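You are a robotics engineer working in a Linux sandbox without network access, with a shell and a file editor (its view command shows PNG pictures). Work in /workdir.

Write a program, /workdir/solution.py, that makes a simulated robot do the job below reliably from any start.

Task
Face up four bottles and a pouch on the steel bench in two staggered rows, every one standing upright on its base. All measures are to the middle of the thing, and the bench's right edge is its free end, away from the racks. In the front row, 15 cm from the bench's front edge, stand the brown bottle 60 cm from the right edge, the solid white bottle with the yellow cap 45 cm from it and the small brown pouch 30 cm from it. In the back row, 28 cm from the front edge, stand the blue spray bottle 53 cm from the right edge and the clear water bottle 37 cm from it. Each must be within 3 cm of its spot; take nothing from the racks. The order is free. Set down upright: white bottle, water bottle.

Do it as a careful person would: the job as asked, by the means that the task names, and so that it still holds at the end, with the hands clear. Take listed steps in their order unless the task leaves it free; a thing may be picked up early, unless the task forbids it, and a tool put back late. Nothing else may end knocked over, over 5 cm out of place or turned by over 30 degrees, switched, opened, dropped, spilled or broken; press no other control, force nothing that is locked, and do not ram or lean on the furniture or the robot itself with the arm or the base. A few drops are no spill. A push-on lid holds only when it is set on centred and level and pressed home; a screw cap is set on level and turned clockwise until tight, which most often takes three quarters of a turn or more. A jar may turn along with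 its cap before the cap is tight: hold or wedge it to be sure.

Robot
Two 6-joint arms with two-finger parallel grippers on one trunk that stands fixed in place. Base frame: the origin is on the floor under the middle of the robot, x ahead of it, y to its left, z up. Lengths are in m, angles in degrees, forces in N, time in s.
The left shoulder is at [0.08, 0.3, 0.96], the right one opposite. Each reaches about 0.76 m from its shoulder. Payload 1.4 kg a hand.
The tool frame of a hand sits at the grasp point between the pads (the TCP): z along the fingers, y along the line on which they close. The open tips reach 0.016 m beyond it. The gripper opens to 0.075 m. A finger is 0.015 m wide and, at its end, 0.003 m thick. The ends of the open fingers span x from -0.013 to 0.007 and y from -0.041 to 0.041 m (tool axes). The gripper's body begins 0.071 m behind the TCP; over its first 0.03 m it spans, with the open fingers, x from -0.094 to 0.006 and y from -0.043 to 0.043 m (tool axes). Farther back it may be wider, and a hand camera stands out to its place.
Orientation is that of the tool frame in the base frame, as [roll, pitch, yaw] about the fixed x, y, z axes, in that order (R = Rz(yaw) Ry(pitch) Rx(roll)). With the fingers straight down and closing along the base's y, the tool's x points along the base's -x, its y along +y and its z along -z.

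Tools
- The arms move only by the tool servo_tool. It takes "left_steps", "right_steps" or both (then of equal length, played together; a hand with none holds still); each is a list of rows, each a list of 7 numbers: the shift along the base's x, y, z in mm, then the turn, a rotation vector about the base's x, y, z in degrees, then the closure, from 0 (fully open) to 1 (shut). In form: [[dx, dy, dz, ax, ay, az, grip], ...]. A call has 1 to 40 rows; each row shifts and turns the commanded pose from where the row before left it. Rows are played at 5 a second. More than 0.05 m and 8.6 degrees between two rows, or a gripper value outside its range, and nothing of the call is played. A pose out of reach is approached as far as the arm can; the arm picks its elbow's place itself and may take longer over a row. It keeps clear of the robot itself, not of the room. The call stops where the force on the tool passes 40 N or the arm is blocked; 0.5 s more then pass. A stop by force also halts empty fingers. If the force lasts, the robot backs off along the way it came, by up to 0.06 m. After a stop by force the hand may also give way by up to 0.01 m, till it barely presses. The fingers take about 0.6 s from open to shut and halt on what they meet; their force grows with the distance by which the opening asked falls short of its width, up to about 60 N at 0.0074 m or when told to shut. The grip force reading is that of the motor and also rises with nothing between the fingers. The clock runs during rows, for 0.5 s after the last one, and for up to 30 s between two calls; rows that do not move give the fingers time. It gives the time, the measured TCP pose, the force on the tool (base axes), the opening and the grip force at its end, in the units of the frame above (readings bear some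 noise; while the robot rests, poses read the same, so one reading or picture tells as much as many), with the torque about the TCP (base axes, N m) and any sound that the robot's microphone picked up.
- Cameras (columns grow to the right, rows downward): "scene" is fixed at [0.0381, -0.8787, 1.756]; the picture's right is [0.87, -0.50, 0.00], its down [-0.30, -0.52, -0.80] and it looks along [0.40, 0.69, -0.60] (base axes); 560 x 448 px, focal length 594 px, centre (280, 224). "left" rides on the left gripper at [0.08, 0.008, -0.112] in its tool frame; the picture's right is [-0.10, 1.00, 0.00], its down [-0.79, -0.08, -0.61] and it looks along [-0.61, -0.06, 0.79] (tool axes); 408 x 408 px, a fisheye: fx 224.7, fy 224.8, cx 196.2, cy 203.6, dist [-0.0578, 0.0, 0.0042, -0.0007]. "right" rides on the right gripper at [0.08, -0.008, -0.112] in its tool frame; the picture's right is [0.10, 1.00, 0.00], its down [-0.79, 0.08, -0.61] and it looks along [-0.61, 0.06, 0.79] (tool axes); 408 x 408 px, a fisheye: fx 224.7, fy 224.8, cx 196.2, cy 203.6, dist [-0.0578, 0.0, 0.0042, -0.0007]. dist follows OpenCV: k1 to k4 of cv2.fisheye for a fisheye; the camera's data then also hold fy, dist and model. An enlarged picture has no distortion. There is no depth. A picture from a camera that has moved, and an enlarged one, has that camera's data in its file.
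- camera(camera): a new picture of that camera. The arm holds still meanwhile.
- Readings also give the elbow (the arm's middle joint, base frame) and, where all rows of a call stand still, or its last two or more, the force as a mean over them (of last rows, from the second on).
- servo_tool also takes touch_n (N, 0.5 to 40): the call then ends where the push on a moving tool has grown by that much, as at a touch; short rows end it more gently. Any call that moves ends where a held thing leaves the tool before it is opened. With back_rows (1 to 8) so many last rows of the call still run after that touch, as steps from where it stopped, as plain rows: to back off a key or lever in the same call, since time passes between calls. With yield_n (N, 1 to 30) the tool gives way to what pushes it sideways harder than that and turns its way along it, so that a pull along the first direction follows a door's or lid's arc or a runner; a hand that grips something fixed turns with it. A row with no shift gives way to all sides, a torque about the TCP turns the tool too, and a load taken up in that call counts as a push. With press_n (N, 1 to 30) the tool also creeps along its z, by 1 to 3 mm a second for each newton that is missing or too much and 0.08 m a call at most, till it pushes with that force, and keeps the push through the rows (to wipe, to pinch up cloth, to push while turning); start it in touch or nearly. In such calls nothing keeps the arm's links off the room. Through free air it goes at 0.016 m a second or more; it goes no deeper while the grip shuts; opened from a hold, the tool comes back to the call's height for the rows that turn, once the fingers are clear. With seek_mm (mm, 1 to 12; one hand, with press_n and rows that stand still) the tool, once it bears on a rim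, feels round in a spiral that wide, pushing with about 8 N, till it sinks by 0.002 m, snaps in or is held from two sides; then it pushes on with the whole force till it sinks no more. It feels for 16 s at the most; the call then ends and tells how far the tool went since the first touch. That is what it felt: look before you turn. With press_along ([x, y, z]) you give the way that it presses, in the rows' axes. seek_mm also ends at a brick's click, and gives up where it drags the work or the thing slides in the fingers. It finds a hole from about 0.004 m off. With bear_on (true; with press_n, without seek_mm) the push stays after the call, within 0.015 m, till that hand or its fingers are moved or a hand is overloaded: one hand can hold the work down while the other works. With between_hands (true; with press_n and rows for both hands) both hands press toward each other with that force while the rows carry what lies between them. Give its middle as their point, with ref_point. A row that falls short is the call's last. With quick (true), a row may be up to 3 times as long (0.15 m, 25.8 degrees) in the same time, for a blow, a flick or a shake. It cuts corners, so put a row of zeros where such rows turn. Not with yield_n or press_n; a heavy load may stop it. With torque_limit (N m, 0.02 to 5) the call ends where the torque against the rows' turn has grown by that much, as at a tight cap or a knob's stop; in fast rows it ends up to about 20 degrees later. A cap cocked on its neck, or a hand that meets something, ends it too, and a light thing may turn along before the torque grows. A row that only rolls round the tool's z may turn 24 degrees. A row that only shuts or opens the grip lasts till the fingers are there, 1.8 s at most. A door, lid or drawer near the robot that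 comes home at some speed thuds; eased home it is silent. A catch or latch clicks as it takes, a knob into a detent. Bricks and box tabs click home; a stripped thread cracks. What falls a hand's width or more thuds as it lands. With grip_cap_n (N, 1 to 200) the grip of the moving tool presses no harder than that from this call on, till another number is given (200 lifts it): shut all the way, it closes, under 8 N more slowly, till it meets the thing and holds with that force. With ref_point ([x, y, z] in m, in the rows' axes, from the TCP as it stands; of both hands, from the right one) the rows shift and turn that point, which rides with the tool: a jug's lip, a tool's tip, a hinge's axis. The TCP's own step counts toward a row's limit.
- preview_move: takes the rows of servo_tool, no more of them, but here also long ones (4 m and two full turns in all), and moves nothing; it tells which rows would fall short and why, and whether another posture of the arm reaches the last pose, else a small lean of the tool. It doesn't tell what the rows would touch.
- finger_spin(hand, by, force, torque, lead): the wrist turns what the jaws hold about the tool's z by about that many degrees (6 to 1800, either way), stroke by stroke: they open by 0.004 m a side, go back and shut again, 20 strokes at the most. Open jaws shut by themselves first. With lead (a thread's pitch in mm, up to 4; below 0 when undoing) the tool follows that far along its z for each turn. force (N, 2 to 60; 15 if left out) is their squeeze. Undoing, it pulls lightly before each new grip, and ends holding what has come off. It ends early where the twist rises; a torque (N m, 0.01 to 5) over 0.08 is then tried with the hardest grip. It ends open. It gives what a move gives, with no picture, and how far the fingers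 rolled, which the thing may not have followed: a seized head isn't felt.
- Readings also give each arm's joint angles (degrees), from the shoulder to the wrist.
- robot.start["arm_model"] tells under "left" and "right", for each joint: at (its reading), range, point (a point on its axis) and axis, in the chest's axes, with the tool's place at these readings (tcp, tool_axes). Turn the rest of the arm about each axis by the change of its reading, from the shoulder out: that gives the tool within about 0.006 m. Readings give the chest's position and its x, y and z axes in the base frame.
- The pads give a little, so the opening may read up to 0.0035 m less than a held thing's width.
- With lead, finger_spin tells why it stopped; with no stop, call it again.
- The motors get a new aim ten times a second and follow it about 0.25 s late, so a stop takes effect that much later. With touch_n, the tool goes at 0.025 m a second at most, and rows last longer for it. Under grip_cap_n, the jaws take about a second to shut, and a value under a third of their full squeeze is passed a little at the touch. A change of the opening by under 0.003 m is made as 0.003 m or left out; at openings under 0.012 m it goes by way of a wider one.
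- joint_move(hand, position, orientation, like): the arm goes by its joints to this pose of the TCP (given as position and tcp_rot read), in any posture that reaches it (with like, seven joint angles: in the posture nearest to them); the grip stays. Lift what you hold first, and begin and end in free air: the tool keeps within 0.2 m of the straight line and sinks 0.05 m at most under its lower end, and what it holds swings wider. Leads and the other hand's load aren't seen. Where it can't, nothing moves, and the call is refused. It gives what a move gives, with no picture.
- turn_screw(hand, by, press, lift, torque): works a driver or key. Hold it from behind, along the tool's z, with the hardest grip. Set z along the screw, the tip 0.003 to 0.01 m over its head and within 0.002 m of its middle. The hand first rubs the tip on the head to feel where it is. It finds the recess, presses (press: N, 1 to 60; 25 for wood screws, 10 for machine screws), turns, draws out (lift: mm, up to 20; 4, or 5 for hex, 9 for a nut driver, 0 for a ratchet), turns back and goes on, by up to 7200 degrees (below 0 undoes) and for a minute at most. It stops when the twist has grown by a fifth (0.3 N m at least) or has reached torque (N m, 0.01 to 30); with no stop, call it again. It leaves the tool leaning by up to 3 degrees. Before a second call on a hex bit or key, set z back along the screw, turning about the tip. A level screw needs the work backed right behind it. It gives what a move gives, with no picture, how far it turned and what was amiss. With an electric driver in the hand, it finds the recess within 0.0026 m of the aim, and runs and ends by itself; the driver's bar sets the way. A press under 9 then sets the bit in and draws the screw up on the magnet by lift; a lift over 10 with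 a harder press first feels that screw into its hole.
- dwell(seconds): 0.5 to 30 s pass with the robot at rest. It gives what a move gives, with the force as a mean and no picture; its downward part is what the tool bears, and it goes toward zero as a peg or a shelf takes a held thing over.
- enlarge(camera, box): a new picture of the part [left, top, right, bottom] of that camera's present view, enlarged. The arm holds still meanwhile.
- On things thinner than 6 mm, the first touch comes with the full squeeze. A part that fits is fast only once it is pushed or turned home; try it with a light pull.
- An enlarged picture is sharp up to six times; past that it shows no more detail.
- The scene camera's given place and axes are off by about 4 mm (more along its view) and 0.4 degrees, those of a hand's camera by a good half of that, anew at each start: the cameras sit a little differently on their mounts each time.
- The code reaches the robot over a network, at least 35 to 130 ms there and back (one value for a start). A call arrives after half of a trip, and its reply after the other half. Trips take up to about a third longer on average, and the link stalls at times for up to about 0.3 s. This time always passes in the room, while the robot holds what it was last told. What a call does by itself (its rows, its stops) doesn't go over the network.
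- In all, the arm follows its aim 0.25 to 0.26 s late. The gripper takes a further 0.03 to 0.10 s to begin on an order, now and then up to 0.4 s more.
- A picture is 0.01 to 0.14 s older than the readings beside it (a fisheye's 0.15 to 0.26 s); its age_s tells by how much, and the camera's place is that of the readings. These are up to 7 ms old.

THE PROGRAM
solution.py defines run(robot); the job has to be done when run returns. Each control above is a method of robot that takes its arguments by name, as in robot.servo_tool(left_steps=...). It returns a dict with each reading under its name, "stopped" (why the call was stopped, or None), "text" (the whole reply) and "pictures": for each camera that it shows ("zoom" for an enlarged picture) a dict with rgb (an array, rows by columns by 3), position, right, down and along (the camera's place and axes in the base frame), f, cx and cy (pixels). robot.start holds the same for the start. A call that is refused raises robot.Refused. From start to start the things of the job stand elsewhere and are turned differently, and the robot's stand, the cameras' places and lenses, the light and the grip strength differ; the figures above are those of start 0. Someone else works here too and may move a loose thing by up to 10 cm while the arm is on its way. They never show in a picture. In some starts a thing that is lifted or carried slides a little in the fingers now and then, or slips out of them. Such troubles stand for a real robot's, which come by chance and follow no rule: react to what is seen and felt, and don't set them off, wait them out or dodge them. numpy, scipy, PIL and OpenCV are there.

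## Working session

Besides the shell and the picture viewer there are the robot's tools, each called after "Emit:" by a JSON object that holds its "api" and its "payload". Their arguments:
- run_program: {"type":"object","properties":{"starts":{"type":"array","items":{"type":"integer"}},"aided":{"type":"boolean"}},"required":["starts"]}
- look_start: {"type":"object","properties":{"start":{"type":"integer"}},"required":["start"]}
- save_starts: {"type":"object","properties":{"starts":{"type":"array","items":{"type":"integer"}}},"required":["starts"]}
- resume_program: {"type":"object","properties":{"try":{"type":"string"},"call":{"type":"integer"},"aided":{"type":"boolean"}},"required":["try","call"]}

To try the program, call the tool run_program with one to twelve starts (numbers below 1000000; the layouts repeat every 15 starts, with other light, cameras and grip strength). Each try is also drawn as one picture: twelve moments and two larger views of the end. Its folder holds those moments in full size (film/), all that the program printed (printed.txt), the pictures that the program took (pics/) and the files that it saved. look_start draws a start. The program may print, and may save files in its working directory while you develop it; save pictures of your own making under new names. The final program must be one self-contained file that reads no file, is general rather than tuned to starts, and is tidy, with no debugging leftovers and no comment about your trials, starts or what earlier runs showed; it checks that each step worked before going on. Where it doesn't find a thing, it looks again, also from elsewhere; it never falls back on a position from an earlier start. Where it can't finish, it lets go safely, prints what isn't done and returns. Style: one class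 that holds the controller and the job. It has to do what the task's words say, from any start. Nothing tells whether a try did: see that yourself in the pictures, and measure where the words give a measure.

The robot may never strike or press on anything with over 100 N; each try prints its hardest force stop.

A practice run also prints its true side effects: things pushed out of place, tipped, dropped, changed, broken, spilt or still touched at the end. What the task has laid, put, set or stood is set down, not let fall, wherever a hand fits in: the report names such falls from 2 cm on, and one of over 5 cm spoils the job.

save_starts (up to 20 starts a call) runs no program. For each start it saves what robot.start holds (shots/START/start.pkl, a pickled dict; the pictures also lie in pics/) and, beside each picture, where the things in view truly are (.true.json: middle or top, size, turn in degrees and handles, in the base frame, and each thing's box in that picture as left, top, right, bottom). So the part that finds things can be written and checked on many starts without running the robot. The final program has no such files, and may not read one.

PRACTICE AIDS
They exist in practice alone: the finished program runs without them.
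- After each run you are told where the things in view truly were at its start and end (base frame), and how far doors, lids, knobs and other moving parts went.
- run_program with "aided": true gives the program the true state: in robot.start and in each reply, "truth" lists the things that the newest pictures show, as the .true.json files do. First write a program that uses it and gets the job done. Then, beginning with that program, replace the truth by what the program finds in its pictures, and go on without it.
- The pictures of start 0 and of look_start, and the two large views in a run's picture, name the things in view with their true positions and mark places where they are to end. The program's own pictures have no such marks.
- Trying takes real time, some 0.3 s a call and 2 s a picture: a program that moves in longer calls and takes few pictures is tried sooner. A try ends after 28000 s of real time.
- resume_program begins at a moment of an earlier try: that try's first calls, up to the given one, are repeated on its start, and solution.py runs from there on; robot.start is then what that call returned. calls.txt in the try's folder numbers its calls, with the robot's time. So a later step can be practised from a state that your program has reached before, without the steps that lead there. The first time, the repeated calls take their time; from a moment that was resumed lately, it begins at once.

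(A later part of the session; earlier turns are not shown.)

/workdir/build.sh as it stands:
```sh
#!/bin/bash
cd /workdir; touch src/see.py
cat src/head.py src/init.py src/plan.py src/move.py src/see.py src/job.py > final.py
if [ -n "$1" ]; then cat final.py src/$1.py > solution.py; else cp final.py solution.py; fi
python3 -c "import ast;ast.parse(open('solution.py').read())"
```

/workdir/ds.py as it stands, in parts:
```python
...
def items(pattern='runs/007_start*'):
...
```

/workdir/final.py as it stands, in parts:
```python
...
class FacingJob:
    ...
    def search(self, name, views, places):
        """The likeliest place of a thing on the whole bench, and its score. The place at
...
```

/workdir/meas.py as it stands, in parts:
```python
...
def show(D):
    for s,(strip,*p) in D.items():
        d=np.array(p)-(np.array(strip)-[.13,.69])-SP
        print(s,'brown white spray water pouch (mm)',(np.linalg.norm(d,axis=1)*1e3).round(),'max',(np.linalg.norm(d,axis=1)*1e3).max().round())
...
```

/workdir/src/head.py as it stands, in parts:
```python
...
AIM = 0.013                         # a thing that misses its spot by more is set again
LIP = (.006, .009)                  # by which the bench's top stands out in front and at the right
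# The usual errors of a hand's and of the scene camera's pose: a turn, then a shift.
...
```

View /workdir/runs/023_start103/film.png

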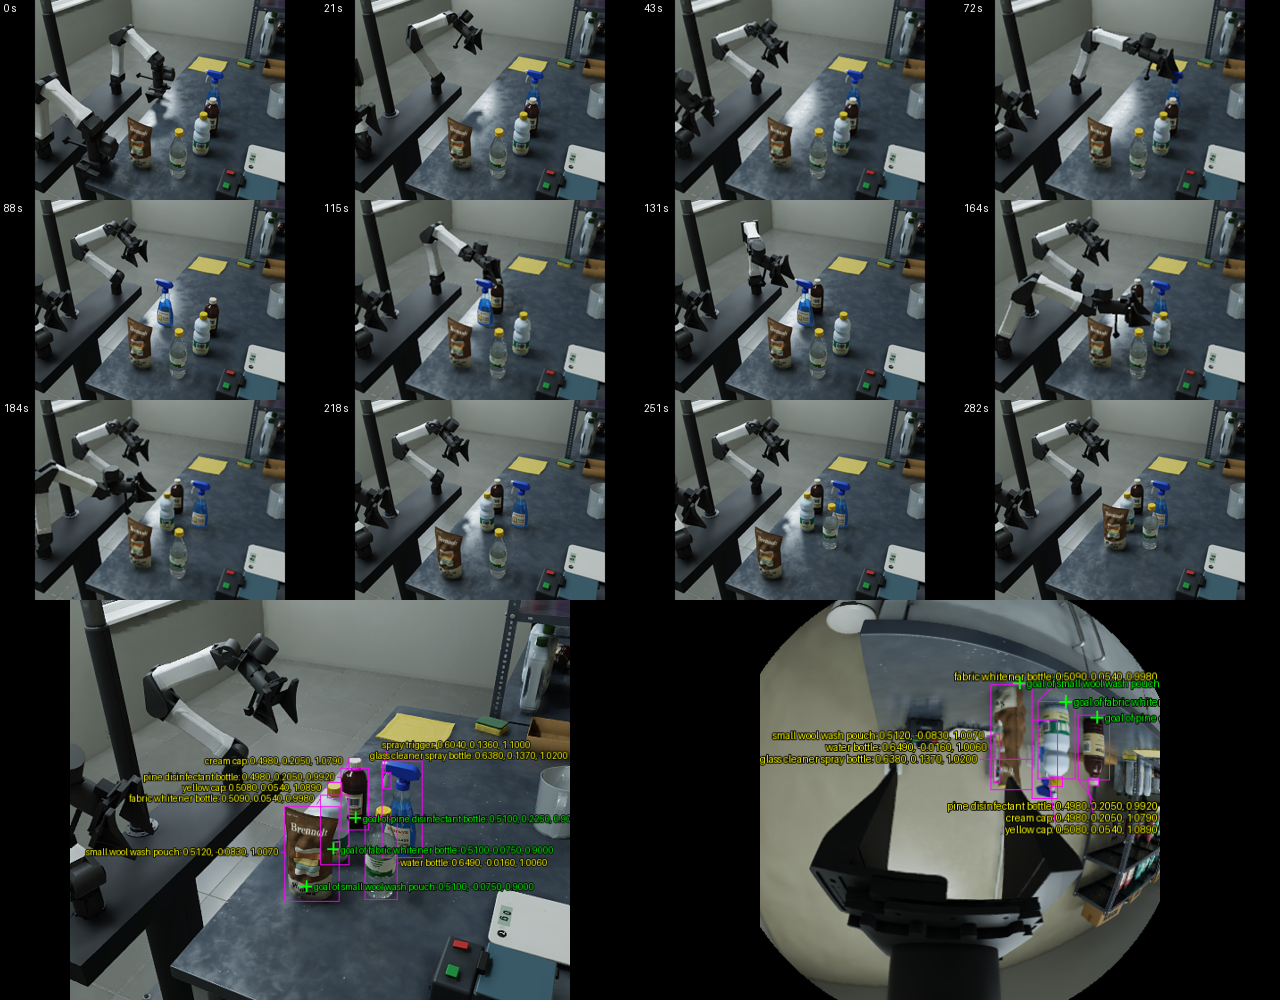

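```bash
cd /workdir && cat > bias.py <<'EOF'
import glob,re,numpy as np,sys
np.set_printoptions(precision=1,suppress=True)
num=lambda s:[float(x) for x in re.findall(r'-?\d+\.?\d*',s)]
SP={'bro':(.15,.6),'whi':(.15,.45),'pou':(.15,.3),'spr':(.28,.53),'wat':(.28,.37)}
for r in sys.argv[1:]:
    V=[];E=[];Y=[]
    for d in sorted(glob.glob('runs/%s_start*'%r)):
        L=open(d+'/log.txt').read().split('\n');P=open(d+'/printed.txt').read()
        if 'Not done' in P: continue
        tm={k[:3]:np.array(v) for k,v in eval(re.search(r'true misses (.*)',P)[1]).items()}
        c=num([l for l in L if 'corner' in l][-1].split('corner')[1]);a=np.radians(c[2]);R=np.array([[np.cos(a),-np.sin(a)],[np.sin(a),np.cos(a)]])
        see=[l for l in L if '  see' in l][-1];v=[];e=[]
        for n,s in SP.items():
            err=np.array(num(re.search(n+r' [\d.]+\((.*?)\)',see)[1]))[:2]
            spot_err=(np.array(c[:2])+R@s-np.array(c[3:5])-s)*1e3
            v.append(spot_err-err);e.append(tm[n]-v[-1])
        V.append(v);E.append(e);Y.append(c[2])
    V=np.array(V);E=np.array(E);print(r,len(V),'yaw %.2f+-%.2f'%(np.mean(Y),np.std(Y)))
    for k,n in enumerate(SP): print(' ',n,'vision',V[:,k].mean(0),V[:,k].std(0),'seen miss',E[:,k].mean(0),E[:,k].std(0))
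    print('  all vision',V.mean((0,1)),'seen',E.mean((0,1)))
EOF
python bias.py 019 021 022
```

```text
019 8 yaw 0.26+-0.59
  bro vision [-2.6 -3.6] [2.  3.1] seen miss [-5.3 -0.3] [2.1 2.4]
  whi vision [-1.8 -2.6] [2.5 1.5] seen miss [-2.2 -1. ] [3. 5.]
  pou vision [ 0.1 -0.7] [3.7 2.9] seen miss [11.4  3.7] [3.2 3.4]
  spr vision [-3.3 -1.1] [2.6 2.1] seen miss [ 2.9 -2.1] [5.2 4.5]
  wat vision [-2.2 -1.3] [3.2 1.2] seen miss [ 2.2 -2.2] [2.8 2.4]
  all vision [-1.9 -1.9] seen [ 1.8 -0.4]
021 11 yaw 0.36+-0.49
  bro vision [-3.9 -2.9] [2.3 4.5] seen miss [-5.1 -0.7] [4.  4.5]
  whi vision [-2.7 -2.4] [2.1 3.2] seen miss [-1.3 -1.7] [3.3 5.3]
  pou vision [-0.5 -1.8] [3.5 5.4] seen miss [ 2.6 -0.5] [6.2 5.9]
  spr vision [-3.8 -1.3] [2.5 4.4] seen miss [0.4 0.3] [4.3 4.5]
  wat vision [-2.5 -1. ] [2.8 2. ] seen miss [ 1.6 -3.7] [5.  4.2]
  all vision [-2.7 -1.9] seen [-0.4 -1.3]
022 6 yaw 0.11+-0.52
  bro vision [-4.7 -5.1] [1.3 3.4] seen miss [-4.8  0.7] [3.8 2.8]
  whi vision [-3.4 -3.1] [1.9 2. ] seen miss [-2.5 -0.4] [3.2 3.1]
  pou vision [-0.8 -0.2] [3.2 2.3] seen miss [5.4 2.4] [4.9 4. ]
  spr vision [-4.  -3.3] [2.5 3. ] seen miss [-1.6 -1.9] [6.2 4.6]
  wat vision [-3.6 -2.8] [3.  0.9] seen miss [ 4.1 -0.4] [3.4 1.7]
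  all vision [-3.3 -2.9] seen [0.1 0.1]
```

```bash
cd /workdir && sed -i 's/^LIP = (.006, .009) /LIP = (.009, .012) /' src/head.py && ./build.sh && diff solution.py bak/solution_023.py; md5sum solution.py; cp solution.py bak/solution_024.py
```

```text
92c92
< LIP = (.009, .012)                  # by which the bench's top stands out in front and at the right
---
> LIP = (.006, .009)                  # by which the bench's top stands out in front and at the right
058ce460df4e5076707e876be60bf78b  solution.py
```

Emit:
{"api": "run_program", "payload": {"starts": [112,113,114,2005,2006,2007,2008,2009,2010,2011,2012,2013]}}

```text
start 112: the program ran to its end; ended at 306 s after 120 calls; force stops 0; side effects: none; picture: runs/024_start112/film.png
truly, at the start (base frame, m): pine disinfectant bottle middle [0.655, 0.052, 0.992], turned -90.0 degrees; bench front strip top [0.44, 0.265, 0.9], turned -90.0 degrees; fabric whitener bottle middle [0.655, -0.088, 0.998], turned -90.0 degrees; glass cleaner spray bottle middle [0.605, 0.252, 1.02], turned 0.0 degrees; stock bench top [0.828, 0.265, 0.9], turned -90.0 degrees; water bottle middle [0.634, -0.227, 1.006], turned 34.0 degrees; small wool wash pouch middle [0.456, -0.245, 1.007], turned 0.0 degrees; spray trigger middle [0.572, 0.252, 1.1], turned to -0.0 degrees (shut 0.0, open 20.0); cream cap middle [0.655, 0.052, 1.079], turned -90.0 degrees
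truly, at the end (base frame, m): pine disinfectant bottle middle [0.465, 0.17, 0.992], turned -90.0 degrees; bench front strip top [0.44, 0.265, 0.9], turned -90.0 degrees; fabric whitener bottle middle [0.46, 0.021, 0.998], turned -90.0 degrees; glass cleaner spray bottle middle [0.591, 0.108, 1.02], turned -6.0 degrees; stock bench top [0.828, 0.265, 0.9], turned -90.0 degrees; water bottle middle [0.588, -0.054, 1.006], turned 49.0 degrees; small wool wash pouch middle [0.458, -0.113, 1.007]; cream cap middle [0.465, 0.17, 1.079], turned -90.0 degrees; yellow cap middle [0.46, 0.021, 1.089], turned -90.0 degrees; spray trigger middle [0.558, 0.112, 1.1], turned to -0.0 degrees (shut 0.0, open 20.0); lid middle [0.588, -0.054, 1.11], turned 49.0 degrees
truly, parts that move: spray trigger turns from 0 (shut) to 20 (open) degrees: -0 at the start, -0 to -0 on the way, -0 at the end; kitchen scale tare button slides from 0 (shut) to 2 (open) mm: -0 at the start, -0 to -0 on the way, -0 at the end; printer power switch turns from 8 (shut) to -8 (open) degrees: 8 at the start, 8 to 8 on the way, 8 at the end; green print key slides from 0 (shut) to 4 (open) mm: -0 at the start, -0 to -0 on the way, -0 at the end; price checker switch turns from 8 (shut) to -8 (open) degrees: -8 at the start, -8 to -8 on the way, -8 at the end; printer lid turns from 0 (shut) to 100 (open) degrees: -0 at the start, -0 to -0 on the way, -0 at the end
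Done: the brown bottle stands 0.1 cm from its spot.
Done: the white bottle stands 0.5 cm from its spot.
Done: the pouch stands 1.0 cm from its spot.
Done: the spray bottle stands 0.9 cm from its spot.
Done: the water bottle stands 0.7 cm from its spot.

start 113: the program ran to its end; ended at 365 s after 148 calls; force stops 0; side effects: none; picture: runs/024_start113/film.png
truly, at the start (base frame, m): pine disinfectant bottle middle [0.655, 0.089, 0.992], turned -90.0 degrees; bench front strip top [0.44, 0.265, 0.9], turned -90.0 degrees; fabric whitener bottle middle [0.655, -0.051, 0.998], turned -90.0 degrees; glass cleaner spray bottle middle [0.615, 0.225, 1.02], turned 0.0 degrees; water bottle middle [0.625, -0.221, 1.006], turned 67.0 degrees; small wool wash pouch middle [0.469, -0.224, 1.007], turned 0.0 degrees; spray trigger middle [0.582, 0.225, 1.1], turned to -0.0 degrees (shut 0.0, open 20.0); cream cap middle [0.655, 0.089, 1.079], turned -90.0 degrees
truly, at the end (base frame, m): pine disinfectant bottle middle [0.454, 0.167, 0.992], turned -89.0 degrees; bench front strip top [0.44, 0.265, 0.9], turned -90.0 degrees; fabric whitener bottle middle [0.455, 0.018, 0.998], turned -90.0 degrees; glass cleaner spray bottle middle [0.588, 0.092, 1.02], turned 2.0 degrees; stock bench top [0.828, 0.265, 0.9], turned -90.0 degrees; water bottle middle [0.591, -0.061, 1.006], turned 82.0 degrees; small wool wash pouch middle [0.459, -0.123, 1.007]; cream cap middle [0.454, 0.167, 1.079], turned -89.0 degrees; yellow cap middle [0.455, 0.018, 1.089], turned -90.0 degrees; spray trigger middle [0.555, 0.09, 1.1], turned to -0.0 degrees (shut 0.0, open 20.0); lid middle [0.591, -0.061, 1.11], turned 82.0 degrees
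truly, parts that move: spray trigger turns from 0 (shut) to 20 (open) degrees: -0 at the start, -0 to -0 on the way, -0 at the end; kitchen scale tare button slides from 0 (shut) to 2 (open) mm: -0 at the start, -0 to -0 on the way, -0 at the end; printer power switch turns from 8 (shut) to -8 (open) degrees: 8 at the start, 8 to 8 on the way, 8 at the end; printer lid turns from 0 (shut) to 100 (open) degrees: -0 at the start, -0 to -0 on the way, -0 at the end; green print key slides from 0 (shut) to 4 (open) mm: -0 at the start, -0 to -0 on the way, -0 at the end
Done: the brown bottle stands 0.4 cm from its spot.
Done: the white bottle stands 0.5 cm from its spot.
Done: the pouch stands 0.1 cm from its spot.
Done: the spray bottle stands 0.9 cm from its spot.
Done: the water bottle stands 0.4 cm from its spot.

start 114: the program ran to its end; ended at 323 s after 128 calls; force stops 0; side effects: none; picture: runs/024_start114/film.png
truly, at the start (base frame, m): pine disinfectant bottle middle [0.705, -0.046, 0.992], turned -90.0 degrees; bench front strip top [0.49, 0.165, 0.9], turned -90.0 degrees; fabric whitener bottle middle [0.705, -0.186, 0.998], turned -90.0 degrees; glass cleaner spray bottle middle [0.664, 0.134, 1.02], turned 0.0 degrees; stock bench top [0.879, 0.165, 0.9], turned -90.0 degrees; water bottle middle [0.665, -0.349, 1.006], turned 107.0 degrees; small wool wash pouch middle [0.508, -0.35, 1.007], turned 0.0 degrees; top bench drawer middle [0.54, 0.557, 0.744], slid to 0.0 (shut 0.0, open 0.4); right cupboard door middle [0.397, -0.281, 0.499], turned to 0.0 degrees (shut 0.0, open 100.0); microfibre cloth middle [0.492, 0.663, 0.903], its own corners [[0.381, 0.778, 0.903], [0.376, 0.56, 0.904], [0.596, 0.553, 0.903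], [0.601, 0.771, 0.904]], 100% lying open; spray trigger middle [0.631, 0.134, 1.1], turned to -0.0 degrees (shut 0.0, open 20.0); lid middle [0.665, -0.349, 1.11], turned 107.0 degrees; left cupboard door middle [0.397, 0.111, 0.499], turned to 0.0 degrees (shut 0.0, open 100.0)
truly, at the end (base frame, m): pine disinfectant bottle middle [0.501, 0.07, 0.992], turned -90.0 degrees; bench front strip top [0.49, 0.165, 0.9], turned -90.0 degrees; fabric whitener bottle middle [0.502, -0.083, 0.998], turned -90.0 degrees; glass cleaner spray bottle middle [0.638, 0.008, 1.02], turned 0.0 degrees; stock bench top [0.879, 0.165, 0.9], turned -90.0 degrees; water bottle middle [0.641, -0.155, 1.006], turned 121.0 degrees; small wool wash pouch middle [0.513, -0.232, 1.007]; cream cap middle [0.501, 0.07, 1.079], turned -90.0 degrees; yellow cap middle [0.502, -0.083, 1.089], turned -90.0 degrees; lid middle [0.641, -0.155, 1.11], turned 121.0 degrees
truly, parts that move: top bench drawer slides from 0 (shut) to 400 (open) mm: 0 at the start, 0 to 0 on the way, 0 at the end; right cupboard door turns from 0 (shut) to 100 (open) degrees: 0 at the start, 0 to 0 on the way, 0 at the end; spray trigger turns from 0 (shut) to 20 (open) degrees: -0 at the start, -0 to -0 on the way, -0 at the end; left cupboard door turns from 0 (shut) to 100 (open) degrees: 0 at the start, 0 to 0 on the way, 0 at the end; printer power switch turns from 8 (shut) to -8 (open) degrees: 8 at the start, 8 to 8 on the way, 8 at the end; kitchen scale tare button slides from 0 (shut) to 2 (open) mm: -0 at the start, -0 to -0 on the way, -0 at the end; green print key slides from 0 (shut) to 4 (open) mm: -0 at the start, -0 to -0 on the way, -0 at the end; printer lid turns from 0 (shut) to 100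 (open) degrees: -0 at the start, -0 to -0 on the way, -0 at the end
Done: the brown bottle stands 0.9 cm from its spot.
Done: the white bottle stands 1.0 cm from its spot.
Done: the pouch stands 0.1 cm from its spot.
Done: the spray bottle stands 0.2 cm from its spot.
Done: the water bottle stands 0.4 cm from its spot.

start 2005: the program ran to its end; ended at 401 s after 162 calls; force stops 0; side effects: none; picture: runs/024_start2005/film.png
truly, at the start (base frame, m): pine disinfectant bottle middle [0.705, 0.039, 0.992], turned -90.0 degrees; bench front strip top [0.49, 0.215, 0.9], turned -90.0 degrees; fabric whitener bottle middle [0.705, -0.101, 0.998], turned -90.0 degrees; glass cleaner spray bottle middle [0.67, 0.169, 1.02], turned 0.0 degrees; stock bench top [0.879, 0.215, 0.9], turned -90.0 degrees; water bottle middle [0.668, -0.284, 1.006], turned -1.0 degrees; small wool wash pouch middle [0.52, -0.277, 1.007], turned 0.0 degrees; right cupboard door middle [0.397, -0.231, 0.499], turned to 0.0 degrees (shut 0.0, open 100.0); top bench drawer middle [0.54, 0.607, 0.744], slid to 0.0 (shut 0.0, open 0.4); spray trigger middle [0.637, 0.169, 1.1], turned to -0.0 degrees (shut 0.0, open 20.0); left cupboard door middle [0.397, 0.161, 0.499], turned to 0.0 degrees (shut 0.0, open 100.0); lid middle [0.668, -0.284, 1.11], turned -1.0 degrees
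truly, at the end (base frame, m): pine disinfectant bottle middle [0.495, 0.13, 0.992], turned -90.0 degrees; bench front strip top [0.49, 0.215, 0.9], turned -90.0 degrees; fabric whitener bottle middle [0.503, -0.017, 0.998], turned -91.0 degrees; glass cleaner spray bottle middle [0.633, 0.062, 1.02], turned 6.0 degrees; stock bench top [0.879, 0.215, 0.9], turned -90.0 degrees; water bottle middle [0.634, -0.103, 1.006], turned 14.0 degrees; small wool wash pouch middle [0.506, -0.183, 1.007]; cream cap middle [0.495, 0.13, 1.079], turned -90.0 degrees; yellow cap middle [0.503, -0.017, 1.089], turned -91.0 degrees; spray trigger middle [0.599, 0.058, 1.1], turned to -0.0 degrees (shut 0.0, open 20.0); lid middle [0.634, -0.103, 1.11], turned 14.0 degrees
truly, parts that move: right cupboard door turns from 0 (shut) to 100 (open) degrees: 0 at the start, 0 to 0 on the way, 0 at the end; top bench drawer slides from 0 (shut) to 400 (open) mm: 0 at the start, 0 to 0 on the way, 0 at the end; spray trigger turns from 0 (shut) to 20 (open) degrees: -0 at the start, -0 to -0 on the way, -0 at the end; left cupboard door turns from 0 (shut) to 100 (open) degrees: 0 at the start, 0 to 0 on the way, 0 at the end; price checker switch turns from 8 (shut) to -8 (open) degrees: -8 at the start, -8 to -8 on the way, -8 at the end; green print key slides from 0 (shut) to 4 (open) mm: -0 at the start, -0 to -0 on the way, -0 at the end; printer power switch turns from 8 (shut) to -8 (open) degrees: 8 at the start, 8 to 8 on the way, 8 at the end; printer lid turns from 0 (shut) to 100 (open) degrees: -0 at the start, -0 to -0 on the way, -0 at the end
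Done: the brown bottle stands 0.8 cm from its spot.
Done: the white bottle stands 0.3 cm from its spot.
Done: the pouch stands 1.2 cm from its spot.
Done: the spray bottle stands 0.1 cm from its spot.
Done: the water bottle stands 0.2 cm from its spot.

start 2006: the program ran to its end; ended at 297 s after 120 calls; force stops 0; side effects: none; picture: runs/024_start2006/film.png
truly, at the start (base frame, m): pine disinfectant bottle middle [0.687, 0.02, 0.992], turned -90.0 degrees; bench front strip top [0.49, 0.215, 0.9], turned -90.0 degrees; fabric whitener bottle middle [0.687, -0.12, 0.998], turned -90.0 degrees; glass cleaner spray bottle middle [0.655, 0.199, 1.02], turned 0.0 degrees; stock bench top [0.879, 0.215, 0.9], turned -90.0 degrees; water bottle middle [0.68, -0.267, 1.006], turned 57.0 degrees; small wool wash pouch middle [0.553, -0.272, 1.007], turned 0.0 degrees; spray trigger middle [0.622, 0.199, 1.1], turned to -0.0 degrees (shut 0.0, open 20.0); right cupboard door middle [0.397, -0.231, 0.499], turned to 0.0 degrees (shut 0.0, open 100.0); top bench drawer middle [0.54, 0.607, 0.744], slid to 0.0 (shut 0.0, open 0.4); left cupboard door middle [0.397, 0.161, 0.499], turned to 0.0 degrees (shut 0.0, open 100.0); lid middle [0.68, -0.267, 1.11], turned 57.0 degrees
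truly, at the end (base frame, m): pine disinfectant bottle middle [0.504, 0.124, 0.992], turned -89.0 degrees; bench front strip top [0.49, 0.215, 0.9], turned -90.0 degrees; fabric whitener bottle middle [0.513, -0.032, 0.998], turned -90.0 degrees; glass cleaner spray bottle middle [0.635, 0.051, 1.02], turned 0.0 degrees; stock bench top [0.879, 0.215, 0.9], turned -90.0 degrees; water bottle middle [0.65, -0.108, 1.006], turned 72.0 degrees; small wool wash pouch middle [0.515, -0.17, 1.007]; cream cap middle [0.504, 0.124, 1.079], turned -89.0 degrees; yellow cap middle [0.513, -0.032, 1.089], turned -90.0 degrees; spray trigger middle [0.601, 0.051, 1.1], turned to -0.0 degrees (shut 0.0, open 20.0); lid middle [0.65, -0.108, 1.11], turned 72.0 degrees
truly, parts that move: spray trigger turns from 0 (shut) to 20 (open) degrees: -0 at the start, -0 to -0 on the way, -0 at the end; right cupboard door turns from 0 (shut) to 100 (open) degrees: 0 at the start, 0 to 0 on the way, 0 at the end; top bench drawer slides from 0 (shut) to 400 (open) mm: 0 at the start, 0 to 0 on the way, 0 at the end; left cupboard door turns from 0 (shut) to 100 (open) degrees: 0 at the start, 0 to 0 on the way, 0 at the end; printer power switch turns from 8 (shut) to -8 (open) degrees: 8 at the start, 8 to 8 on the way, 8 at the end; green print key slides from 0 (shut) to 4 (open) mm: -0 at the start, -0 to -0 on the way, -0 at the end; kitchen scale tare button slides from 0 (shut) to 2 (open) mm: -0 at the start, -0 to -0 on the way, -0 at the end; printer lid turns from 0 (shut) to 100 (open) degrees: -0 at the start, -0 to -0 on the way, -0 at the end
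Done: the brown bottle stands 0.5 cm from its spot.
Done: the white bottle stands 0.6 cm from its spot.
Done: the pouch stands 0.3 cm from its spot.
Done: the spray bottle stands 0.6 cm from its spot.
Done: the water bottle stands 0.9 cm from its spot.

start 2007: the program ran to its end; ended at 298 s after 120 calls; force stops 0; side effects: none; picture: runs/024_start2007/film.png
truly, at the start (base frame, m): pine disinfectant bottle middle [0.705, -0.016, 0.992], turned -90.0 degrees; bench front strip top [0.49, 0.165, 0.9], turned -90.0 degrees; fabric whitener bottle middle [0.705, -0.156, 0.998], turned -90.0 degrees; glass cleaner spray bottle middle [0.665, 0.111, 1.02], turned 0.0 degrees; stock bench top [0.879, 0.165, 0.9], turned -90.0 degrees; water bottle middle [0.671, -0.334, 1.006], turned 179.0 degrees; small wool wash pouch middle [0.525, -0.316, 1.007], turned 0.0 degrees; top bench drawer middle [0.54, 0.557, 0.744], slid to 0.0 (shut 0.0, open 0.4); right cupboard door middle [0.397, -0.281, 0.499], turned to 0.0 degrees (shut 0.0, open 100.0); microfibre cloth middle [0.492, 0.663, 0.903], its own corners [[0.381, 0.778, 0.903], [0.376, 0.56, 0.904], [0.596, 0.553, 0.903], [0.601, 0.771, 0.904]], 100% lying open; lid middle [0.671, -0.334, 1.11], turned 179.0 degrees; spray trigger middle [0.632, 0.111, 1.1], turned to -0.0 degrees (shut 0.0, open 20.0); left cupboard door middle [0.397, 0.111, 0.499], turned to 0.0 degrees (shut 0.0, open 100.0)
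truly, at the end (base frame, m): pine disinfectant bottle middle [0.507, 0.072, 0.992], turned -89.0 degrees; bench front strip top [0.49, 0.165, 0.9], turned -90.0 degrees; fabric whitener bottle middle [0.504, -0.079, 0.998], turned -90.0 degrees; glass cleaner spray bottle middle [0.635, 0.007, 1.02], turned -15.0 degrees; stock bench top [0.879, 0.165, 0.9], turned -90.0 degrees; water bottle middle [0.634, -0.158, 1.006], turned -152.0 degrees; small wool wash pouch middle [0.522, -0.214, 1.007]; yellow cap middle [0.504, -0.079, 1.089], turned -90.0 degrees; cream cap middle [0.507, 0.072, 1.079], turned -89.0 degrees; lid middle [0.634, -0.158, 1.11], turned -152.0 degrees
truly, parts that move: top bench drawer slides from 0 (shut) to 400 (open) mm: 0 at the start, 0 to 0 on the way, 0 at the end; right cupboard door turns from 0 (shut) to 100 (open) degrees: 0 at the start, 0 to 0 on the way, 0 at the end; spray trigger turns from 0 (shut) to 20 (open) degrees: -0 at the start, -0 to -0 on the way, -0 at the end; left cupboard door turns from 0 (shut) to 100 (open) degrees: 0 at the start, 0 to 0 on the way, 0 at the end; printer power switch turns from 8 (shut) to -8 (open) degrees: 8 at the start, 8 to 8 on the way, 8 at the end; green print key slides from 0 (shut) to 4 (open) mm: -0 at the start, -0 to -0 on the way, -0 at the end; kitchen scale tare button slides from 0 (shut) to 2 (open) mm: -0 at the start, -0 to -0 on the way, -0 at the end; printer lid turns from 0 (shut) to 100 (open) degrees: -0 at the start, -0 to -0 on the way, -0 at the end
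Done: the brown bottle stands 0.2 cm from its spot.
Done: the white bottle stands 0.5 cm from its spot.
Done: the pouch stands 1.1 cm from its spot.
Done: the spray bottle stands 0.6 cm from its spot.
Done: the water bottle stands 0.7 cm from its spot.

start 2008: the program ran to its end; ended at 374 s after 148 calls; force stops 0; side effects: none; picture: runs/024_start2008/film.png
truly, at the start (base frame, m): pine disinfectant bottle middle [0.705, 0.106, 0.992], turned -90.0 degrees; bench front strip top [0.49, 0.315, 0.9], turned -90.0 degrees; fabric whitener bottle middle [0.705, -0.034, 0.998], turned -90.0 degrees; glass cleaner spray bottle middle [0.665, 0.266, 1.02], turned 0.0 degrees; stock bench top [0.879, 0.315, 0.9], turned -90.0 degrees; water bottle middle [0.662, -0.191, 1.006], turned -28.0 degrees; small wool wash pouch middle [0.507, -0.203, 1.007], turned 0.0 degrees; left cupboard door middle [0.397, 0.261, 0.499], turned to 0.0 degrees (shut 0.0, open 100.0); right cupboard door middle [0.397, -0.131, 0.499], turned to 0.0 degrees (shut 0.0, open 100.0); lid middle [0.662, -0.191, 1.11], turned -29.0 degrees
truly, at the end (base frame, m): pine disinfectant bottle middle [0.507, 0.222, 0.992], turned -89.0 degrees; bench front strip top [0.49, 0.315, 0.9], turned -90.0 degrees; fabric whitener bottle middle [0.517, 0.071, 0.998], turned -89.0 degrees; glass cleaner spray bottle middle [0.64, 0.146, 1.02], turned 13.0 degrees; stock bench top [0.879, 0.315, 0.9], turned -90.0 degrees; water bottle middle [0.639, -0.007, 1.006], turned 1.0 degrees; small wool wash pouch middle [0.522, -0.076, 1.007]; cream cap middle [0.507, 0.222, 1.079], turned -89.0 degrees; yellow cap middle [0.517, 0.071, 1.089], turned -89.0 degrees;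 spray trigger middle [0.607, 0.138, 1.1], turned to -0.0 degrees (shut 0.0, open 20.0)
truly, parts that move: left cupboard door turns from 0 (shut) to 100 (open) degrees: 0 at the start, 0 to 0 on the way, 0 at the end; right cupboard door turns from 0 (shut) to 100 (open) degrees: 0 at the start, 0 to 0 on the way, 0 at the end; spray trigger turns from 0 (shut) to 20 (open) degrees: -0 at the start, -0 to -0 on the way, -0 at the end; price checker switch turns from 8 (shut) to -8 (open) degrees: -8 at the start, -8 to -8 on the way, -8 at the end; kitchen scale tare button slides from 0 (shut) to 2 (open) mm: -0 at the start, -0 to -0 on the way, -0 at the end; printer power switch turns from 8 (shut) to -8 (open) degrees: 8 at the start, 8 to 8 on the way, 8 at the end; green print key slides from 0 (shut) to 4 (open) mm: -0 at the start, -0 to -0 on the way, -0 at the end; printer lid turns from 0 (shut) to 100 (open) degrees: -0 at the start, -0 to -0 on the way, -0 at the end
Done: the brown bottle stands 0.4 cm from its spot.
Done: the white bottle stands 0.7 cm from its spot.
Done: the pouch stands 1.2 cm from its spot.
Done: the spray bottle stands 0.8 cm from its spot.
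Done: the water bottle stands 0.3 cm from its spot.

start 2009: the program ran to its end; ended at 380 s after 162 calls; force stops 0; side effects: none; picture: runs/024_start2009/film.png
truly, at the start (base frame, m): pine disinfectant bottle middle [0.705, 0.004, 0.992], turned -90.0 degrees; bench front strip top [0.49, 0.215, 0.9], turned -90.0 degrees; fabric whitener bottle middle [0.705, -0.136, 0.998], turned -90.0 degrees; glass cleaner spray bottle middle [0.671, 0.171, 1.02], turned 0.0 degrees; stock bench top [0.879, 0.215, 0.9], turned -90.0 degrees; water bottle middle [0.69, -0.308, 1.006], turned -77.0 degrees; small wool wash pouch middle [0.552, -0.315, 1.007], turned 0.0 degrees; right cupboard door middle [0.397, -0.231, 0.499], turned to 0.0 degrees (shut 0.0, open 100.0); top bench drawer middle [0.54, 0.607, 0.744], slid to 0.0 (shut 0.0, open 0.4); spray trigger middle [0.638, 0.171, 1.1], turned to -0.0 degrees (shut 0.0, open 20.0); left cupboard door middle [0.397, 0.161, 0.499], turned to 0.0 degrees (shut 0.0, open 100.0); lid middle [0.69, -0.308, 1.11], turned -77.0 degrees
truly, at the end (base frame, m): pine disinfectant bottle middle [0.497, 0.118, 0.992], turned -90.0 degrees; bench front strip top [0.49, 0.215, 0.9], turned -90.0 degrees; fabric whitener bottle middle [0.506, -0.028, 0.998], turned -91.0 degrees; glass cleaner spray bottle middle [0.641, 0.056, 1.02], turned 0.0 degrees; stock bench top [0.879, 0.215, 0.9], turned -90.0 degrees; water bottle middle [0.636, -0.104, 1.006], turned -47.0 degrees; small wool wash pouch middle [0.53, -0.167, 1.007]; cream cap middle [0.497, 0.118, 1.079], turned -90.0 degrees; yellow cap middle [0.506, -0.028, 1.089], turned -91.0 degrees; lid middle [0.636, -0.104, 1.11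], turned -47.0 degrees; spray trigger middle [0.608, 0.056, 1.1], turned to -0.0 degrees (shut 0.0, open 20.0)
truly, parts that move: right cupboard door turns from 0 (shut) to 100 (open) degrees: 0 at the start, 0 to 0 on the way, 0 at the end; top bench drawer slides from 0 (shut) to 400 (open) mm: 0 at the start, 0 to 0 on the way, 0 at the end; spray trigger turns from 0 (shut) to 20 (open) degrees: -0 at the start, -0 to -0 on the way, -0 at the end; left cupboard door turns from 0 (shut) to 100 (open) degrees: 0 at the start, 0 to 0 on the way, 0 at the end; kitchen scale tare button slides from 0 (shut) to 2 (open) mm: -0 at the start, -0 to -0 on the way, -0 at the end; printer power switch turns from 8 (shut) to -8 (open) degrees: 8 at the start, 8 to 8 on the way, 8 at the end; green print key slides from 0 (shut) to 4 (open) mm: -0 at the start, -0 to -0 on the way, -0 at the end; price checker switch turns from 8 (shut) to -8 (open) degrees: -8 at the start, -8 to -8 on the way, -8 at the end
Done: the brown bottle stands 1.2 cm from its spot.
Done: the white bottle stands 0.6 cm from its spot.
Done: the pouch stands 1.8 cm from its spot.
Done: the spray bottle stands 0.3 cm from its spot.
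Done: the water bottle stands 0.5 cm from its spot.

start 2010: the program ran to its end; ended at 299 s after 120 calls; force stops 0; side effects: none; picture: runs/024_start2010/film.png
truly, at the start (base frame, m): pine disinfectant bottle middle [0.705, 0.12, 0.992], turned -90.0 degrees; bench front strip top [0.49, 0.315, 0.9], turned -90.0 degrees; fabric whitener bottle middle [0.705, -0.02, 0.998], turned -90.0 degrees; glass cleaner spray bottle middle [0.665, 0.28, 1.02], turned 0.0 degrees; stock bench top [0.879, 0.315, 0.9], turned -90.0 degrees; water bottle middle [0.699, -0.179, 1.006], turned -86.0 degrees; small wool wash pouch middle [0.52, -0.191, 1.007], turned 0.0 degrees; spray trigger middle [0.632, 0.28, 1.1], turned to -0.0 degrees (shut 0.0, open 20.0); left cupboard door middle [0.397, 0.261, 0.499], turned to 0.0 degrees (shut 0.0, open 100.0); right cupboard door middle [0.397, -0.131, 0.499], turned to 0.0 degrees (shut 0.0, open 100.0)
truly, at the end (base frame, m): pine disinfectant bottle middle [0.502, 0.216, 0.992], turned -90.0 degrees; bench front strip top [0.49, 0.315, 0.9], turned -90.0 degrees; fabric whitener bottle middle [0.512, 0.068, 0.998], turned -76.0 degrees; glass cleaner spray bottle middle [0.641, 0.143, 1.02], turned 13.0 degrees; stock bench top [0.879, 0.315, 0.9], turned -90.0 degrees; water bottle middle [0.653, -0.009, 1.006], turned -71.0 degrees; small wool wash pouch middle [0.525, -0.079, 1.007]; cream cap middle [0.502, 0.216, 1.079], turned -90.0 degrees; yellow cap middle [0.512, 0.068, 1.089], turned -76.0 degrees; spray trigger middle [0.608, 0.136, 1.1], turned to -0.0 degrees (shut 0.0, open 20.0)
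truly, parts that move: spray trigger turns from 0 (shut) to 20 (open) degrees: -0 at the start, -0 to -0 on the way, -0 at the end; left cupboard door turns from 0 (shut) to 100 (open) degrees: 0 at the start, 0 to 0 on the way, 0 at the end; right cupboard door turns from 0 (shut) to 100 (open) degrees: 0 at the start, 0 to 0 on the way, 0 at the end; price checker switch turns from 8 (shut) to -8 (open) degrees: -8 at the start, -8 to -8 on the way, -8 at the end; printer power switch turns from 8 (shut) to -8 (open) degrees: 8 at the start, 8 to 8 on the way, 8 at the end; green print key slides from 0 (shut) to 4 (open) mm: -0 at the start, -0 to -0 on the way, -0 at the end; printer lid turns from 0 (shut) to 100 (open) degrees: -0 at the start, -0 to -0 on the way, -0 at the end; kitchen scale tare button slides from 0 (shut) to 2 (open) mm: -0 at the start, -0 to -0 on the way, -0 at the end
Done: the brown bottle stands 1.2 cm from its spot.
Done: the white bottle stands 0.5 cm from its spot.
Done: the pouch stands 1.1 cm from its spot.
Done: the spray bottle stands 1.2 cm from its spot.
Done: the water bottle stands 1.1 cm from its spot.

start 2011: the program ran to its end; ended at 308 s after 120 calls; force stops 0; side effects: none; picture: runs/024_start2011/film.png
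truly, at the start (base frame, m): pine disinfectant bottle middle [0.639, -0.03, 0.992], turned -90.0 degrees; bench front strip top [0.44, 0.165, 0.9], turned -90.0 degrees; fabric whitener bottle middle [0.639, -0.17, 0.998], turned -90.0 degrees; glass cleaner spray bottle middle [0.608, 0.126, 1.02], turned 0.0 degrees; stock bench top [0.828, 0.165, 0.9], turned -90.0 degrees; water bottle middle [0.637, -0.324, 1.006], turned 162.0 degrees; small wool wash pouch middle [0.499, -0.333, 1.007], turned 0.0 degrees; spray trigger middle [0.575, 0.126, 1.1], turned to -0.0 degrees (shut 0.0, open 20.0); microfibre cloth middle [0.442, 0.663, 0.903], its own corners [[0.331, 0.778, 0.903], [0.326, 0.56, 0.904], [0.546, 0.553, 0.903], [0.551, 0.771, 0.904]], 100% lying open; lid middle [0.637, -0.324, 1.11], turned 162.0 degrees; top bench drawer middle [0.49, 0.557, 0.744], slid to 0.0 (shut 0.0, open 0.4)
truly, at the end (base frame, m): pine disinfectant bottle middle [0.453, 0.076, 0.992], turned -91.0 degrees; bench front strip top [0.44, 0.165, 0.9], turned -90.0 degrees; fabric whitener bottle middle [0.46, -0.076, 0.998], turned -90.0 degrees; glass cleaner spray bottle middle [0.596, 0.016, 1.02], turned 8.0 degrees; stock bench top [0.828, 0.165, 0.9], turned -90.0 degrees; water bottle middle [0.591, -0.157, 1.006], turned 177.0 degrees; small wool wash pouch middle [0.459, -0.236, 1.007]; cream cap middle [0.453, 0.076, 1.079], turned -91.0 degrees; yellow cap middle [0.46, -0.076, 1.089], turned -90.0 degrees; lid middle [0.591, -0.157, 1.11], turned 177.0 degrees; spray trigger middle [0.562, 0.011, 1.1], turned to -0.0 degrees (shut 0.0, open 20.0)
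truly, parts that move: spray trigger turns from 0 (shut) to 20 (open) degrees: -0 at the start, -0 to -0 on the way, -0 at the end; top bench drawer slides from 0 (shut) to 400 (open) mm: 0 at the start, 0 to 0 on the way, 0 at the end; price checker switch turns from 8 (shut) to -8 (open) degrees: -8 at the start, -8 to -8 on the way, -8 at the end; printer power switch turns from 8 (shut) to -8 (open) degrees: 8 at the start, 8 to 8 on the way, 8 at the end; green print key slides from 0 (shut) to 4 (open) mm: -0 at the start, -0 to -0 on the way, -0 at the end; printer lid turns from 0 (shut) to 100 (open) degrees: -0 at the start, -0 to -0 on the way, -0 at the end; kitchen scale tare button slides from 0 (shut) to 2 (open) mm: -0 at the start, -0 to -0 on the way, -0 at the end
Done: the brown bottle stands 0.6 cm from its spot.
Done: the white bottle stands 0.5 cm from its spot.
Done: the pouch stands 1.3 cm from its spot.
Done: the spray bottle stands 1.0 cm from its spot.
Done: the water bottle stands 0.7 cm from its spot.

start 2012: the program ran to its end; ended at 364 s after 148 calls; force stops 0; side effects: none; picture: runs/024_start2012/film.png
truly, at the start (base frame, m): pine disinfectant bottle middle [0.705, 0.137, 0.992], turned -90.0 degrees; bench front strip top [0.49, 0.315, 0.9], turned -90.0 degrees; fabric whitener bottle middle [0.705, -0.003, 0.998], turned -90.0 degrees; glass cleaner spray bottle middle [0.663, 0.263, 1.02], turned 0.0 degrees; water bottle middle [0.68, -0.178, 1.006], turned -75.0 degrees; small wool wash pouch middle [0.506, -0.17, 1.007], turned 0.0 degrees; spray trigger middle [0.63, 0.263, 1.1], turned to -0.0 degrees (shut 0.0, open 20.0); left cupboard door middle [0.397, 0.261, 0.499], turned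 to 0.0 degrees (shut 0.0, open 100.0); right cupboard door middle [0.397, -0.131, 0.499], turned to 0.0 degrees (shut 0.0, open 100.0)
truly, at the end (base frame, m): pine disinfectant bottle middle [0.499, 0.22, 0.992], turned -91.0 degrees; bench front strip top [0.49, 0.315, 0.9], turned -90.0 degrees; fabric whitener bottle middle [0.507, 0.074, 0.998], turned -84.0 degrees; glass cleaner spray bottle middle [0.636, 0.15, 1.02], turned 11.0 degrees; stock bench top [0.879, 0.315, 0.9], turned -90.0 degrees; water bottle middle [0.644, -0.004, 1.006], turned -60.0 degrees; small wool wash pouch middle [0.516, -0.064, 1.007]; cream cap middle [0.499, 0.22, 1.079], turned -91.0 degrees; yellow cap middle [0.507, 0.074, 1.089], turned -84.0 degrees; spray trigger middle [0.603, 0.144, 1.1], turned to -0.0 degrees (shut 0.0, open 20.0)
truly, parts that move: spray trigger turns from 0 (shut) to 20 (open) degrees: -0 at the start, -0 to -0 on the way, -0 at the end; left cupboard door turns from 0 (shut) to 100 (open) degrees: 0 at the start, 0 to 0 on the way, 0 at the end; right cupboard door turns from 0 (shut) to 100 (open) degrees: 0 at the start, 0 to 0 on the way, 0 at the end; price checker switch turns from 8 (shut) to -8 (open) degrees: -8 at the start, -8 to -8 on the way, -8 at the end; printer power switch turns from 8 (shut) to -8 (open) degrees: 8 at the start, 8 to 8 on the way, 8 at the end; green print key slides from 0 (shut) to 4 (open) mm: -0 at the start, -0 to -0 on the way, -0 at the end; printer lid turns from 0 (shut) to 100 (open) degrees: -0 at the start, -0 to -0 on the way, -0 at the end; kitchen scale tare button slides from 0 (shut) to 2 (open) mm: -0 at the start, -0 to -0 on the way, -0 at the end
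Done: the brown bottle stands 0.7 cm from its spot.
Done: the white bottle stands 0.1 cm from its spot.
Done: the pouch stands 0.8 cm from its spot.
Done: the spray bottle stands 0.4 cm from its spot.
Done: the water bottle stands 0.6 cm from its spot.

start 2013: the program ran to its end; ended at 304 s after 120 calls; force stops 0; side effects: none; picture: runs/024_start2013/film.png
truly, at the start (base frame, m): pine disinfectant bottle middle [0.686, 0.02, 0.992], turned -90.0 degrees; bench front strip top [0.49, 0.215, 0.9], turned -90.0 degrees; fabric whitener bottle middle [0.686, -0.12, 0.998], turned -90.0 degrees; glass cleaner spray bottle middle [0.663, 0.192, 1.02], turned 0.0 degrees; stock bench top [0.879, 0.215, 0.9], turned -90.0 degrees; water bottle middle [0.682, -0.278, 1.006], turned -65.0 degrees; small wool wash pouch middle [0.525, -0.272, 1.007], turned 0.0 degrees; right cupboard door middle [0.397, -0.231, 0.499], turned to 0.0 degrees (shut 0.0, open 100.0); spray trigger middle [0.63, 0.192, 1.1], turned to -0.0 degrees (shut 0.0, open 20.0); top bench drawer middle [0.54, 0.607, 0.744], slid to 0.0 (shut 0.0, open 0.4); left cupboard door middle [0.397, 0.161, 0.499], turned to 0.0 degrees (shut 0.0, open 100.0); lid middle [0.682, -0.278, 1.11], turned -65.0 degrees
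truly, at the end (base frame, m): pine disinfectant bottle middle [0.509, 0.125, 0.992], turned -89.0 degrees; bench front strip top [0.49, 0.215, 0.9], turned -90.0 degrees; fabric whitener bottle middle [0.509, -0.026, 0.998], turned -89.0 degrees; glass cleaner spray bottle middle [0.633, 0.06, 1.02], turned 0.0 degrees; stock bench top [0.879, 0.215, 0.9], turned -90.0 degrees; water bottle middle [0.65, -0.105, 1.006], turned -51.0 degrees; small wool wash pouch middle [0.506, -0.172, 1.007]; cream cap middle [0.509, 0.125, 1.079], turned -89.0 degrees; yellow cap middle [0.509, -0.026, 1.089], turned -89.0 degrees; spray trigger middle [0.599, 0.061, 1.1], turned to -0.0 degrees (shut 0.0, open 20.0); lid middle [0.65, -0.105, 1.11], turned -51.0 degrees
truly, parts that move: right cupboard door turns from 0 (shut) to 100 (open) degrees: 0 at the start, 0 to 0 on the way, 0 at the end; spray trigger turns from 0 (shut) to 20 (open) degrees: -0 at the start, -0 to -0 on the way, -0 at the end; top bench drawer slides from 0 (shut) to 400 (open) mm: 0 at the start, 0 to 0 on the way, 0 at the end; left cupboard door turns from 0 (shut) to 100 (open) degrees: 0 at the start, 0 to 0 on the way, 0 at the end; kitchen scale tare button slides from 0 (shut) to 2 (open) mm: -0 at the start, -0 to -0 on the way, -0 at the end; printer power switch turns from 8 (shut) to -8 (open) degrees: 8 at the start, 8 to 8 on the way, 8 at the end; green print key slides from 0 (shut) to 4 (open) mm: -0 at the start, -0 to -0 on the way, -0 at the end; price checker switch turns from 8 (shut) to -8 (open) degrees: -8 at the start, -8 to -8 on the way, -8 at the end
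Done: the brown bottle stands 0.2 cm from its spot.
Done: the white bottle stands 0.2 cm from its spot.
Done: the pouch stands 0.9 cm from its spot.
Done: the spray bottle stands 0.9 cm from its spot.
Done: the water bottle stands 0.7 cm from its spot.
```

```bash
cd /workdir && export OMP_NUM_THREADS=1 OPENBLAS_NUM_THREADS=1 && python - <<'EOF'
from meas import show
show({
112:[(.44,.265),(.465,.17),(.46,.021),(.591,.108),(.588,-.054),(.458,-.113)],
113:[(.44,.265),(.454,.167),(.455,.018),(.588,.092),(.591,-.061),(.459,-.123)],
114:[(.49,.165),(.501,.07),(.502,-.083),(.638,.008),(.641,-.155),(.513,-.232)],
2005:[(.49,.215),(.495,.13),(.503,-.017),(.633,.062),(.634,-.103),(.506,-.183)],
2006:[(.49,.215),(.504,.124),(.513,-.032),(.635,.051),(.65,-.108),(.515,-.17)],
2007:[(.49,.165),(.507,.072),(.504,-.079),(.635,.007),(.634,-.158),(.522,-.214)],
2008:[(.49,.315),(.507,.222),(.517,.071),(.64,.146),(.639,-.007),(.522,-.076)],
2009:[(.49,.215),(.497,.118),(.506,-.028),(.641,.056),(.636,-.104),(.53,-.167)],
2010:[(.49,.315),(.502,.216),(.512,.068),(.641,.143),(.653,-.009),(.525,-.079)],
2011:[(.44,.165),(.453,.076),(.46,-.076),(.596,.016),(.591,-.157),(.459,-.236)],
2012:[(.49,.315),(.499,.22),(.507,.074),(.636,.15),(.644,-.004),(.516,-.064)],
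2013:[(.49,.215),(.509,.125),(.509,-.026),(.633,.06),(.65,-.105),(.506,-.172)]})
EOF
ls runs/024_start2005/pics | head -8; ls runs/024_start2005/pics | wc -l; cat runs/024_start2005/pics/$(ls runs/024_start2005/pics | grep scene.json | sed -n 2p) | head -c 700; echo
python - <<'EOF'
import glob
for d in sorted(glob.glob('/workdir/runs/02[34]_start*')):
    R=[l.split() for l in open(d+'/calls.txt')];t=[float(r[1]) for r in R];k=''.join(r[3][0] for r in R)
    import re
    out=[]
    for m in re.finditer(r'ccc(s{5,})',k):
        a=m.start(1);out.append('%.1f/%d'%(t[a+3]-t[a+2],len(m[1])))
    print(d[-13:],len(R),' '.join(out), k[22:] if d.endswith('114') else '')
EOF
```

```text
112 brown white spray water pouch (mm) [ 7.  4.  3.  2. 12.] max 12.0
113 brown white spray water pouch (mm) [10.  9. 13.  6.  2.] max 13.0
114 brown white spray water pouch (mm) [10. 11.  4.  1.  8.] max 11.0
2005 brown white spray water pouch (mm) [16. 11. 10.  6.  9.] max 16.0
2006 brown white spray water pouch (mm) [ 6.  8.  6. 10.  7.] max 10.0
2007 brown white spray water pouch (mm) [ 4.  7.  5.  7. 16.] max 16.0
2008 brown white spray water pouch (mm) [ 4.  8.  9.  2. 12.] max 12.0
2009 brown white spray water pouch (mm) [15.  5.  1.  4. 22.] max 22.0
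2010 brown white spray water pouch (mm) [12.  7. 12. 14. 16.] max 16.0
2011 brown white spray water pouch (mm) [ 7.  1. 13.  2. 11.] max 13.0
2012 brown white spray water pouch (mm) [12.  3.  6.  4. 13.] max 13.0
2013 brown white spray water pouch (mm) [ 1.  1.  9. 10.  5.] max 10.0
000_left.json
000_left.png
000_right.json
000_right.png
000_scene.json
000_scene.png
002_scene.json
002_scene.png
156
{"position": [-0.0308, 0.8445, 1.7564], "right": [-0.8529, -0.522, 0.0], "down": [-0.3154, 0.5153, -0.7969], "along": [0.416, -0.6797, -0.6042], "f": 602.8, "cx": 280.0, "cy": 224.0, "age_s": 0.078}
/023_start100 120 7.2/7 6.6/7 5.8/7 6.6/7 5.0/7 6.2/7 6.6/7 
/023_start101 176 7.4/7 6.6/7 6.0/7 6.4/7 5.2/7 5.8/7 6.4/7 6.4/7 4.2/7 3.2/7 6.2/7 
/023_start102 134 7.2/7 5.3/7 5.2/7 6.8/7 5.3/7 6.3/7 6.5/7 4.3/7 
/023_start103 120 7.4/7 6.9/7 5.9/7 6.8/7 4.6/7 6.1/7 6.2/7 
/023_start104 134 7.2/7 5.4/7 4.9/7 6.7/7 6.9/7 6.6/7 6.4/7 4.2/7 
/023_start105 120 7.4/7 5.4/7 4.8/7 6.9/7 6.6/7 6.4/7 6.5/7 
/023_start106 120 7.1/7 5.3/7 6.8/7 6.7/7 5.1/7 6.1/7 6.5/7 
/023_start107 148 7.4/7 5.2/7 5.0/7 6.8/7 6.7/7 6.0/7 6.2/7 1.8/7 4.3/7 
/023_start108 120 7.1/7 5.6/7 6.6/7 6.4/7 5.0/7 6.0/7 6.3/7 
/023_start109 134 7.2/7 5.6/7 6.8/7 6.6/7 5.1/7 6.2/7 2.8/7 6.2/7 
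/023_start110 176 4.2/7 6.2/7 2.5/7 2.1/7 5.2/7 6.6/7 6.6/7 5.3/7 6.0/7 6.4/7 4.2/7 
/023_start111 120 7.4/7 5.5/7 5.2/7 6.3/7 6.7/7 5.8/7 6.2/7 
/024_start112 120 7.0/7 5.8/7 4.6/7 6.7/7 6.8/7 6.1/7 6.5/7 
/024_start113 148 7.2/7 6.8/7 2.8/7 6.1/7 6.8/7 5.0/7 5.9/7 2.1/7 6.4/7 
/024_start114 128 7.1/7 5.3/7 6.9/7 6.9/7 4.7/7 6.4/7 6.6/7 scccssssssscccscccssssssscccscccssssssscccscccssssssscccscccscccscccssssssscccscccssssssscccscccsssssssccc
024_start2005 162 7.1/7 6.8/7 5.9/7 6.6/7 5.0/7 6.2/7 6.3/7 4.3/7 4.2/7 4.4/7 
024_start2006 120 7.1/7 5.6/7 5.2/7 6.7/7 6.6/7 5.8/7 6.4/7 
024_start2007 120 6.9/7 5.1/7 5.3/7 6.7/7 5.1/7 6.4/7 6.7/7 
024_start2008 148 7.1/7 6.9/7 6.0/7 2.2/7 6.8/7 4.7/7 6.2/7 4.2/7 6.3/7 
024_start2009 162 7.0/7 5.2/7 4.6/7 6.6/7 6.8/7 6.6/7 4.3/7 6.4/7 4.2/7 4.2/7 
024_start2010 120 7.2/7 6.6/7 5.9/7 6.6/7 4.6/7 6.2/7 6.3/7 
024_start2011 120 7.3/7 6.6/7 6.0/7 6.5/7 5.2/7 6.1/7 6.5/7 
024_start2012 148 7.0/7 6.8/7 6.0/7 5.0/7 2.1/7 6.4/7 6.1/7 3.5/7 5.9/7 
024_start2013 120 7.0/7 5.5/7 5.1/7 6.6/7 6.5/7 6.0/7 6.4/7 
```

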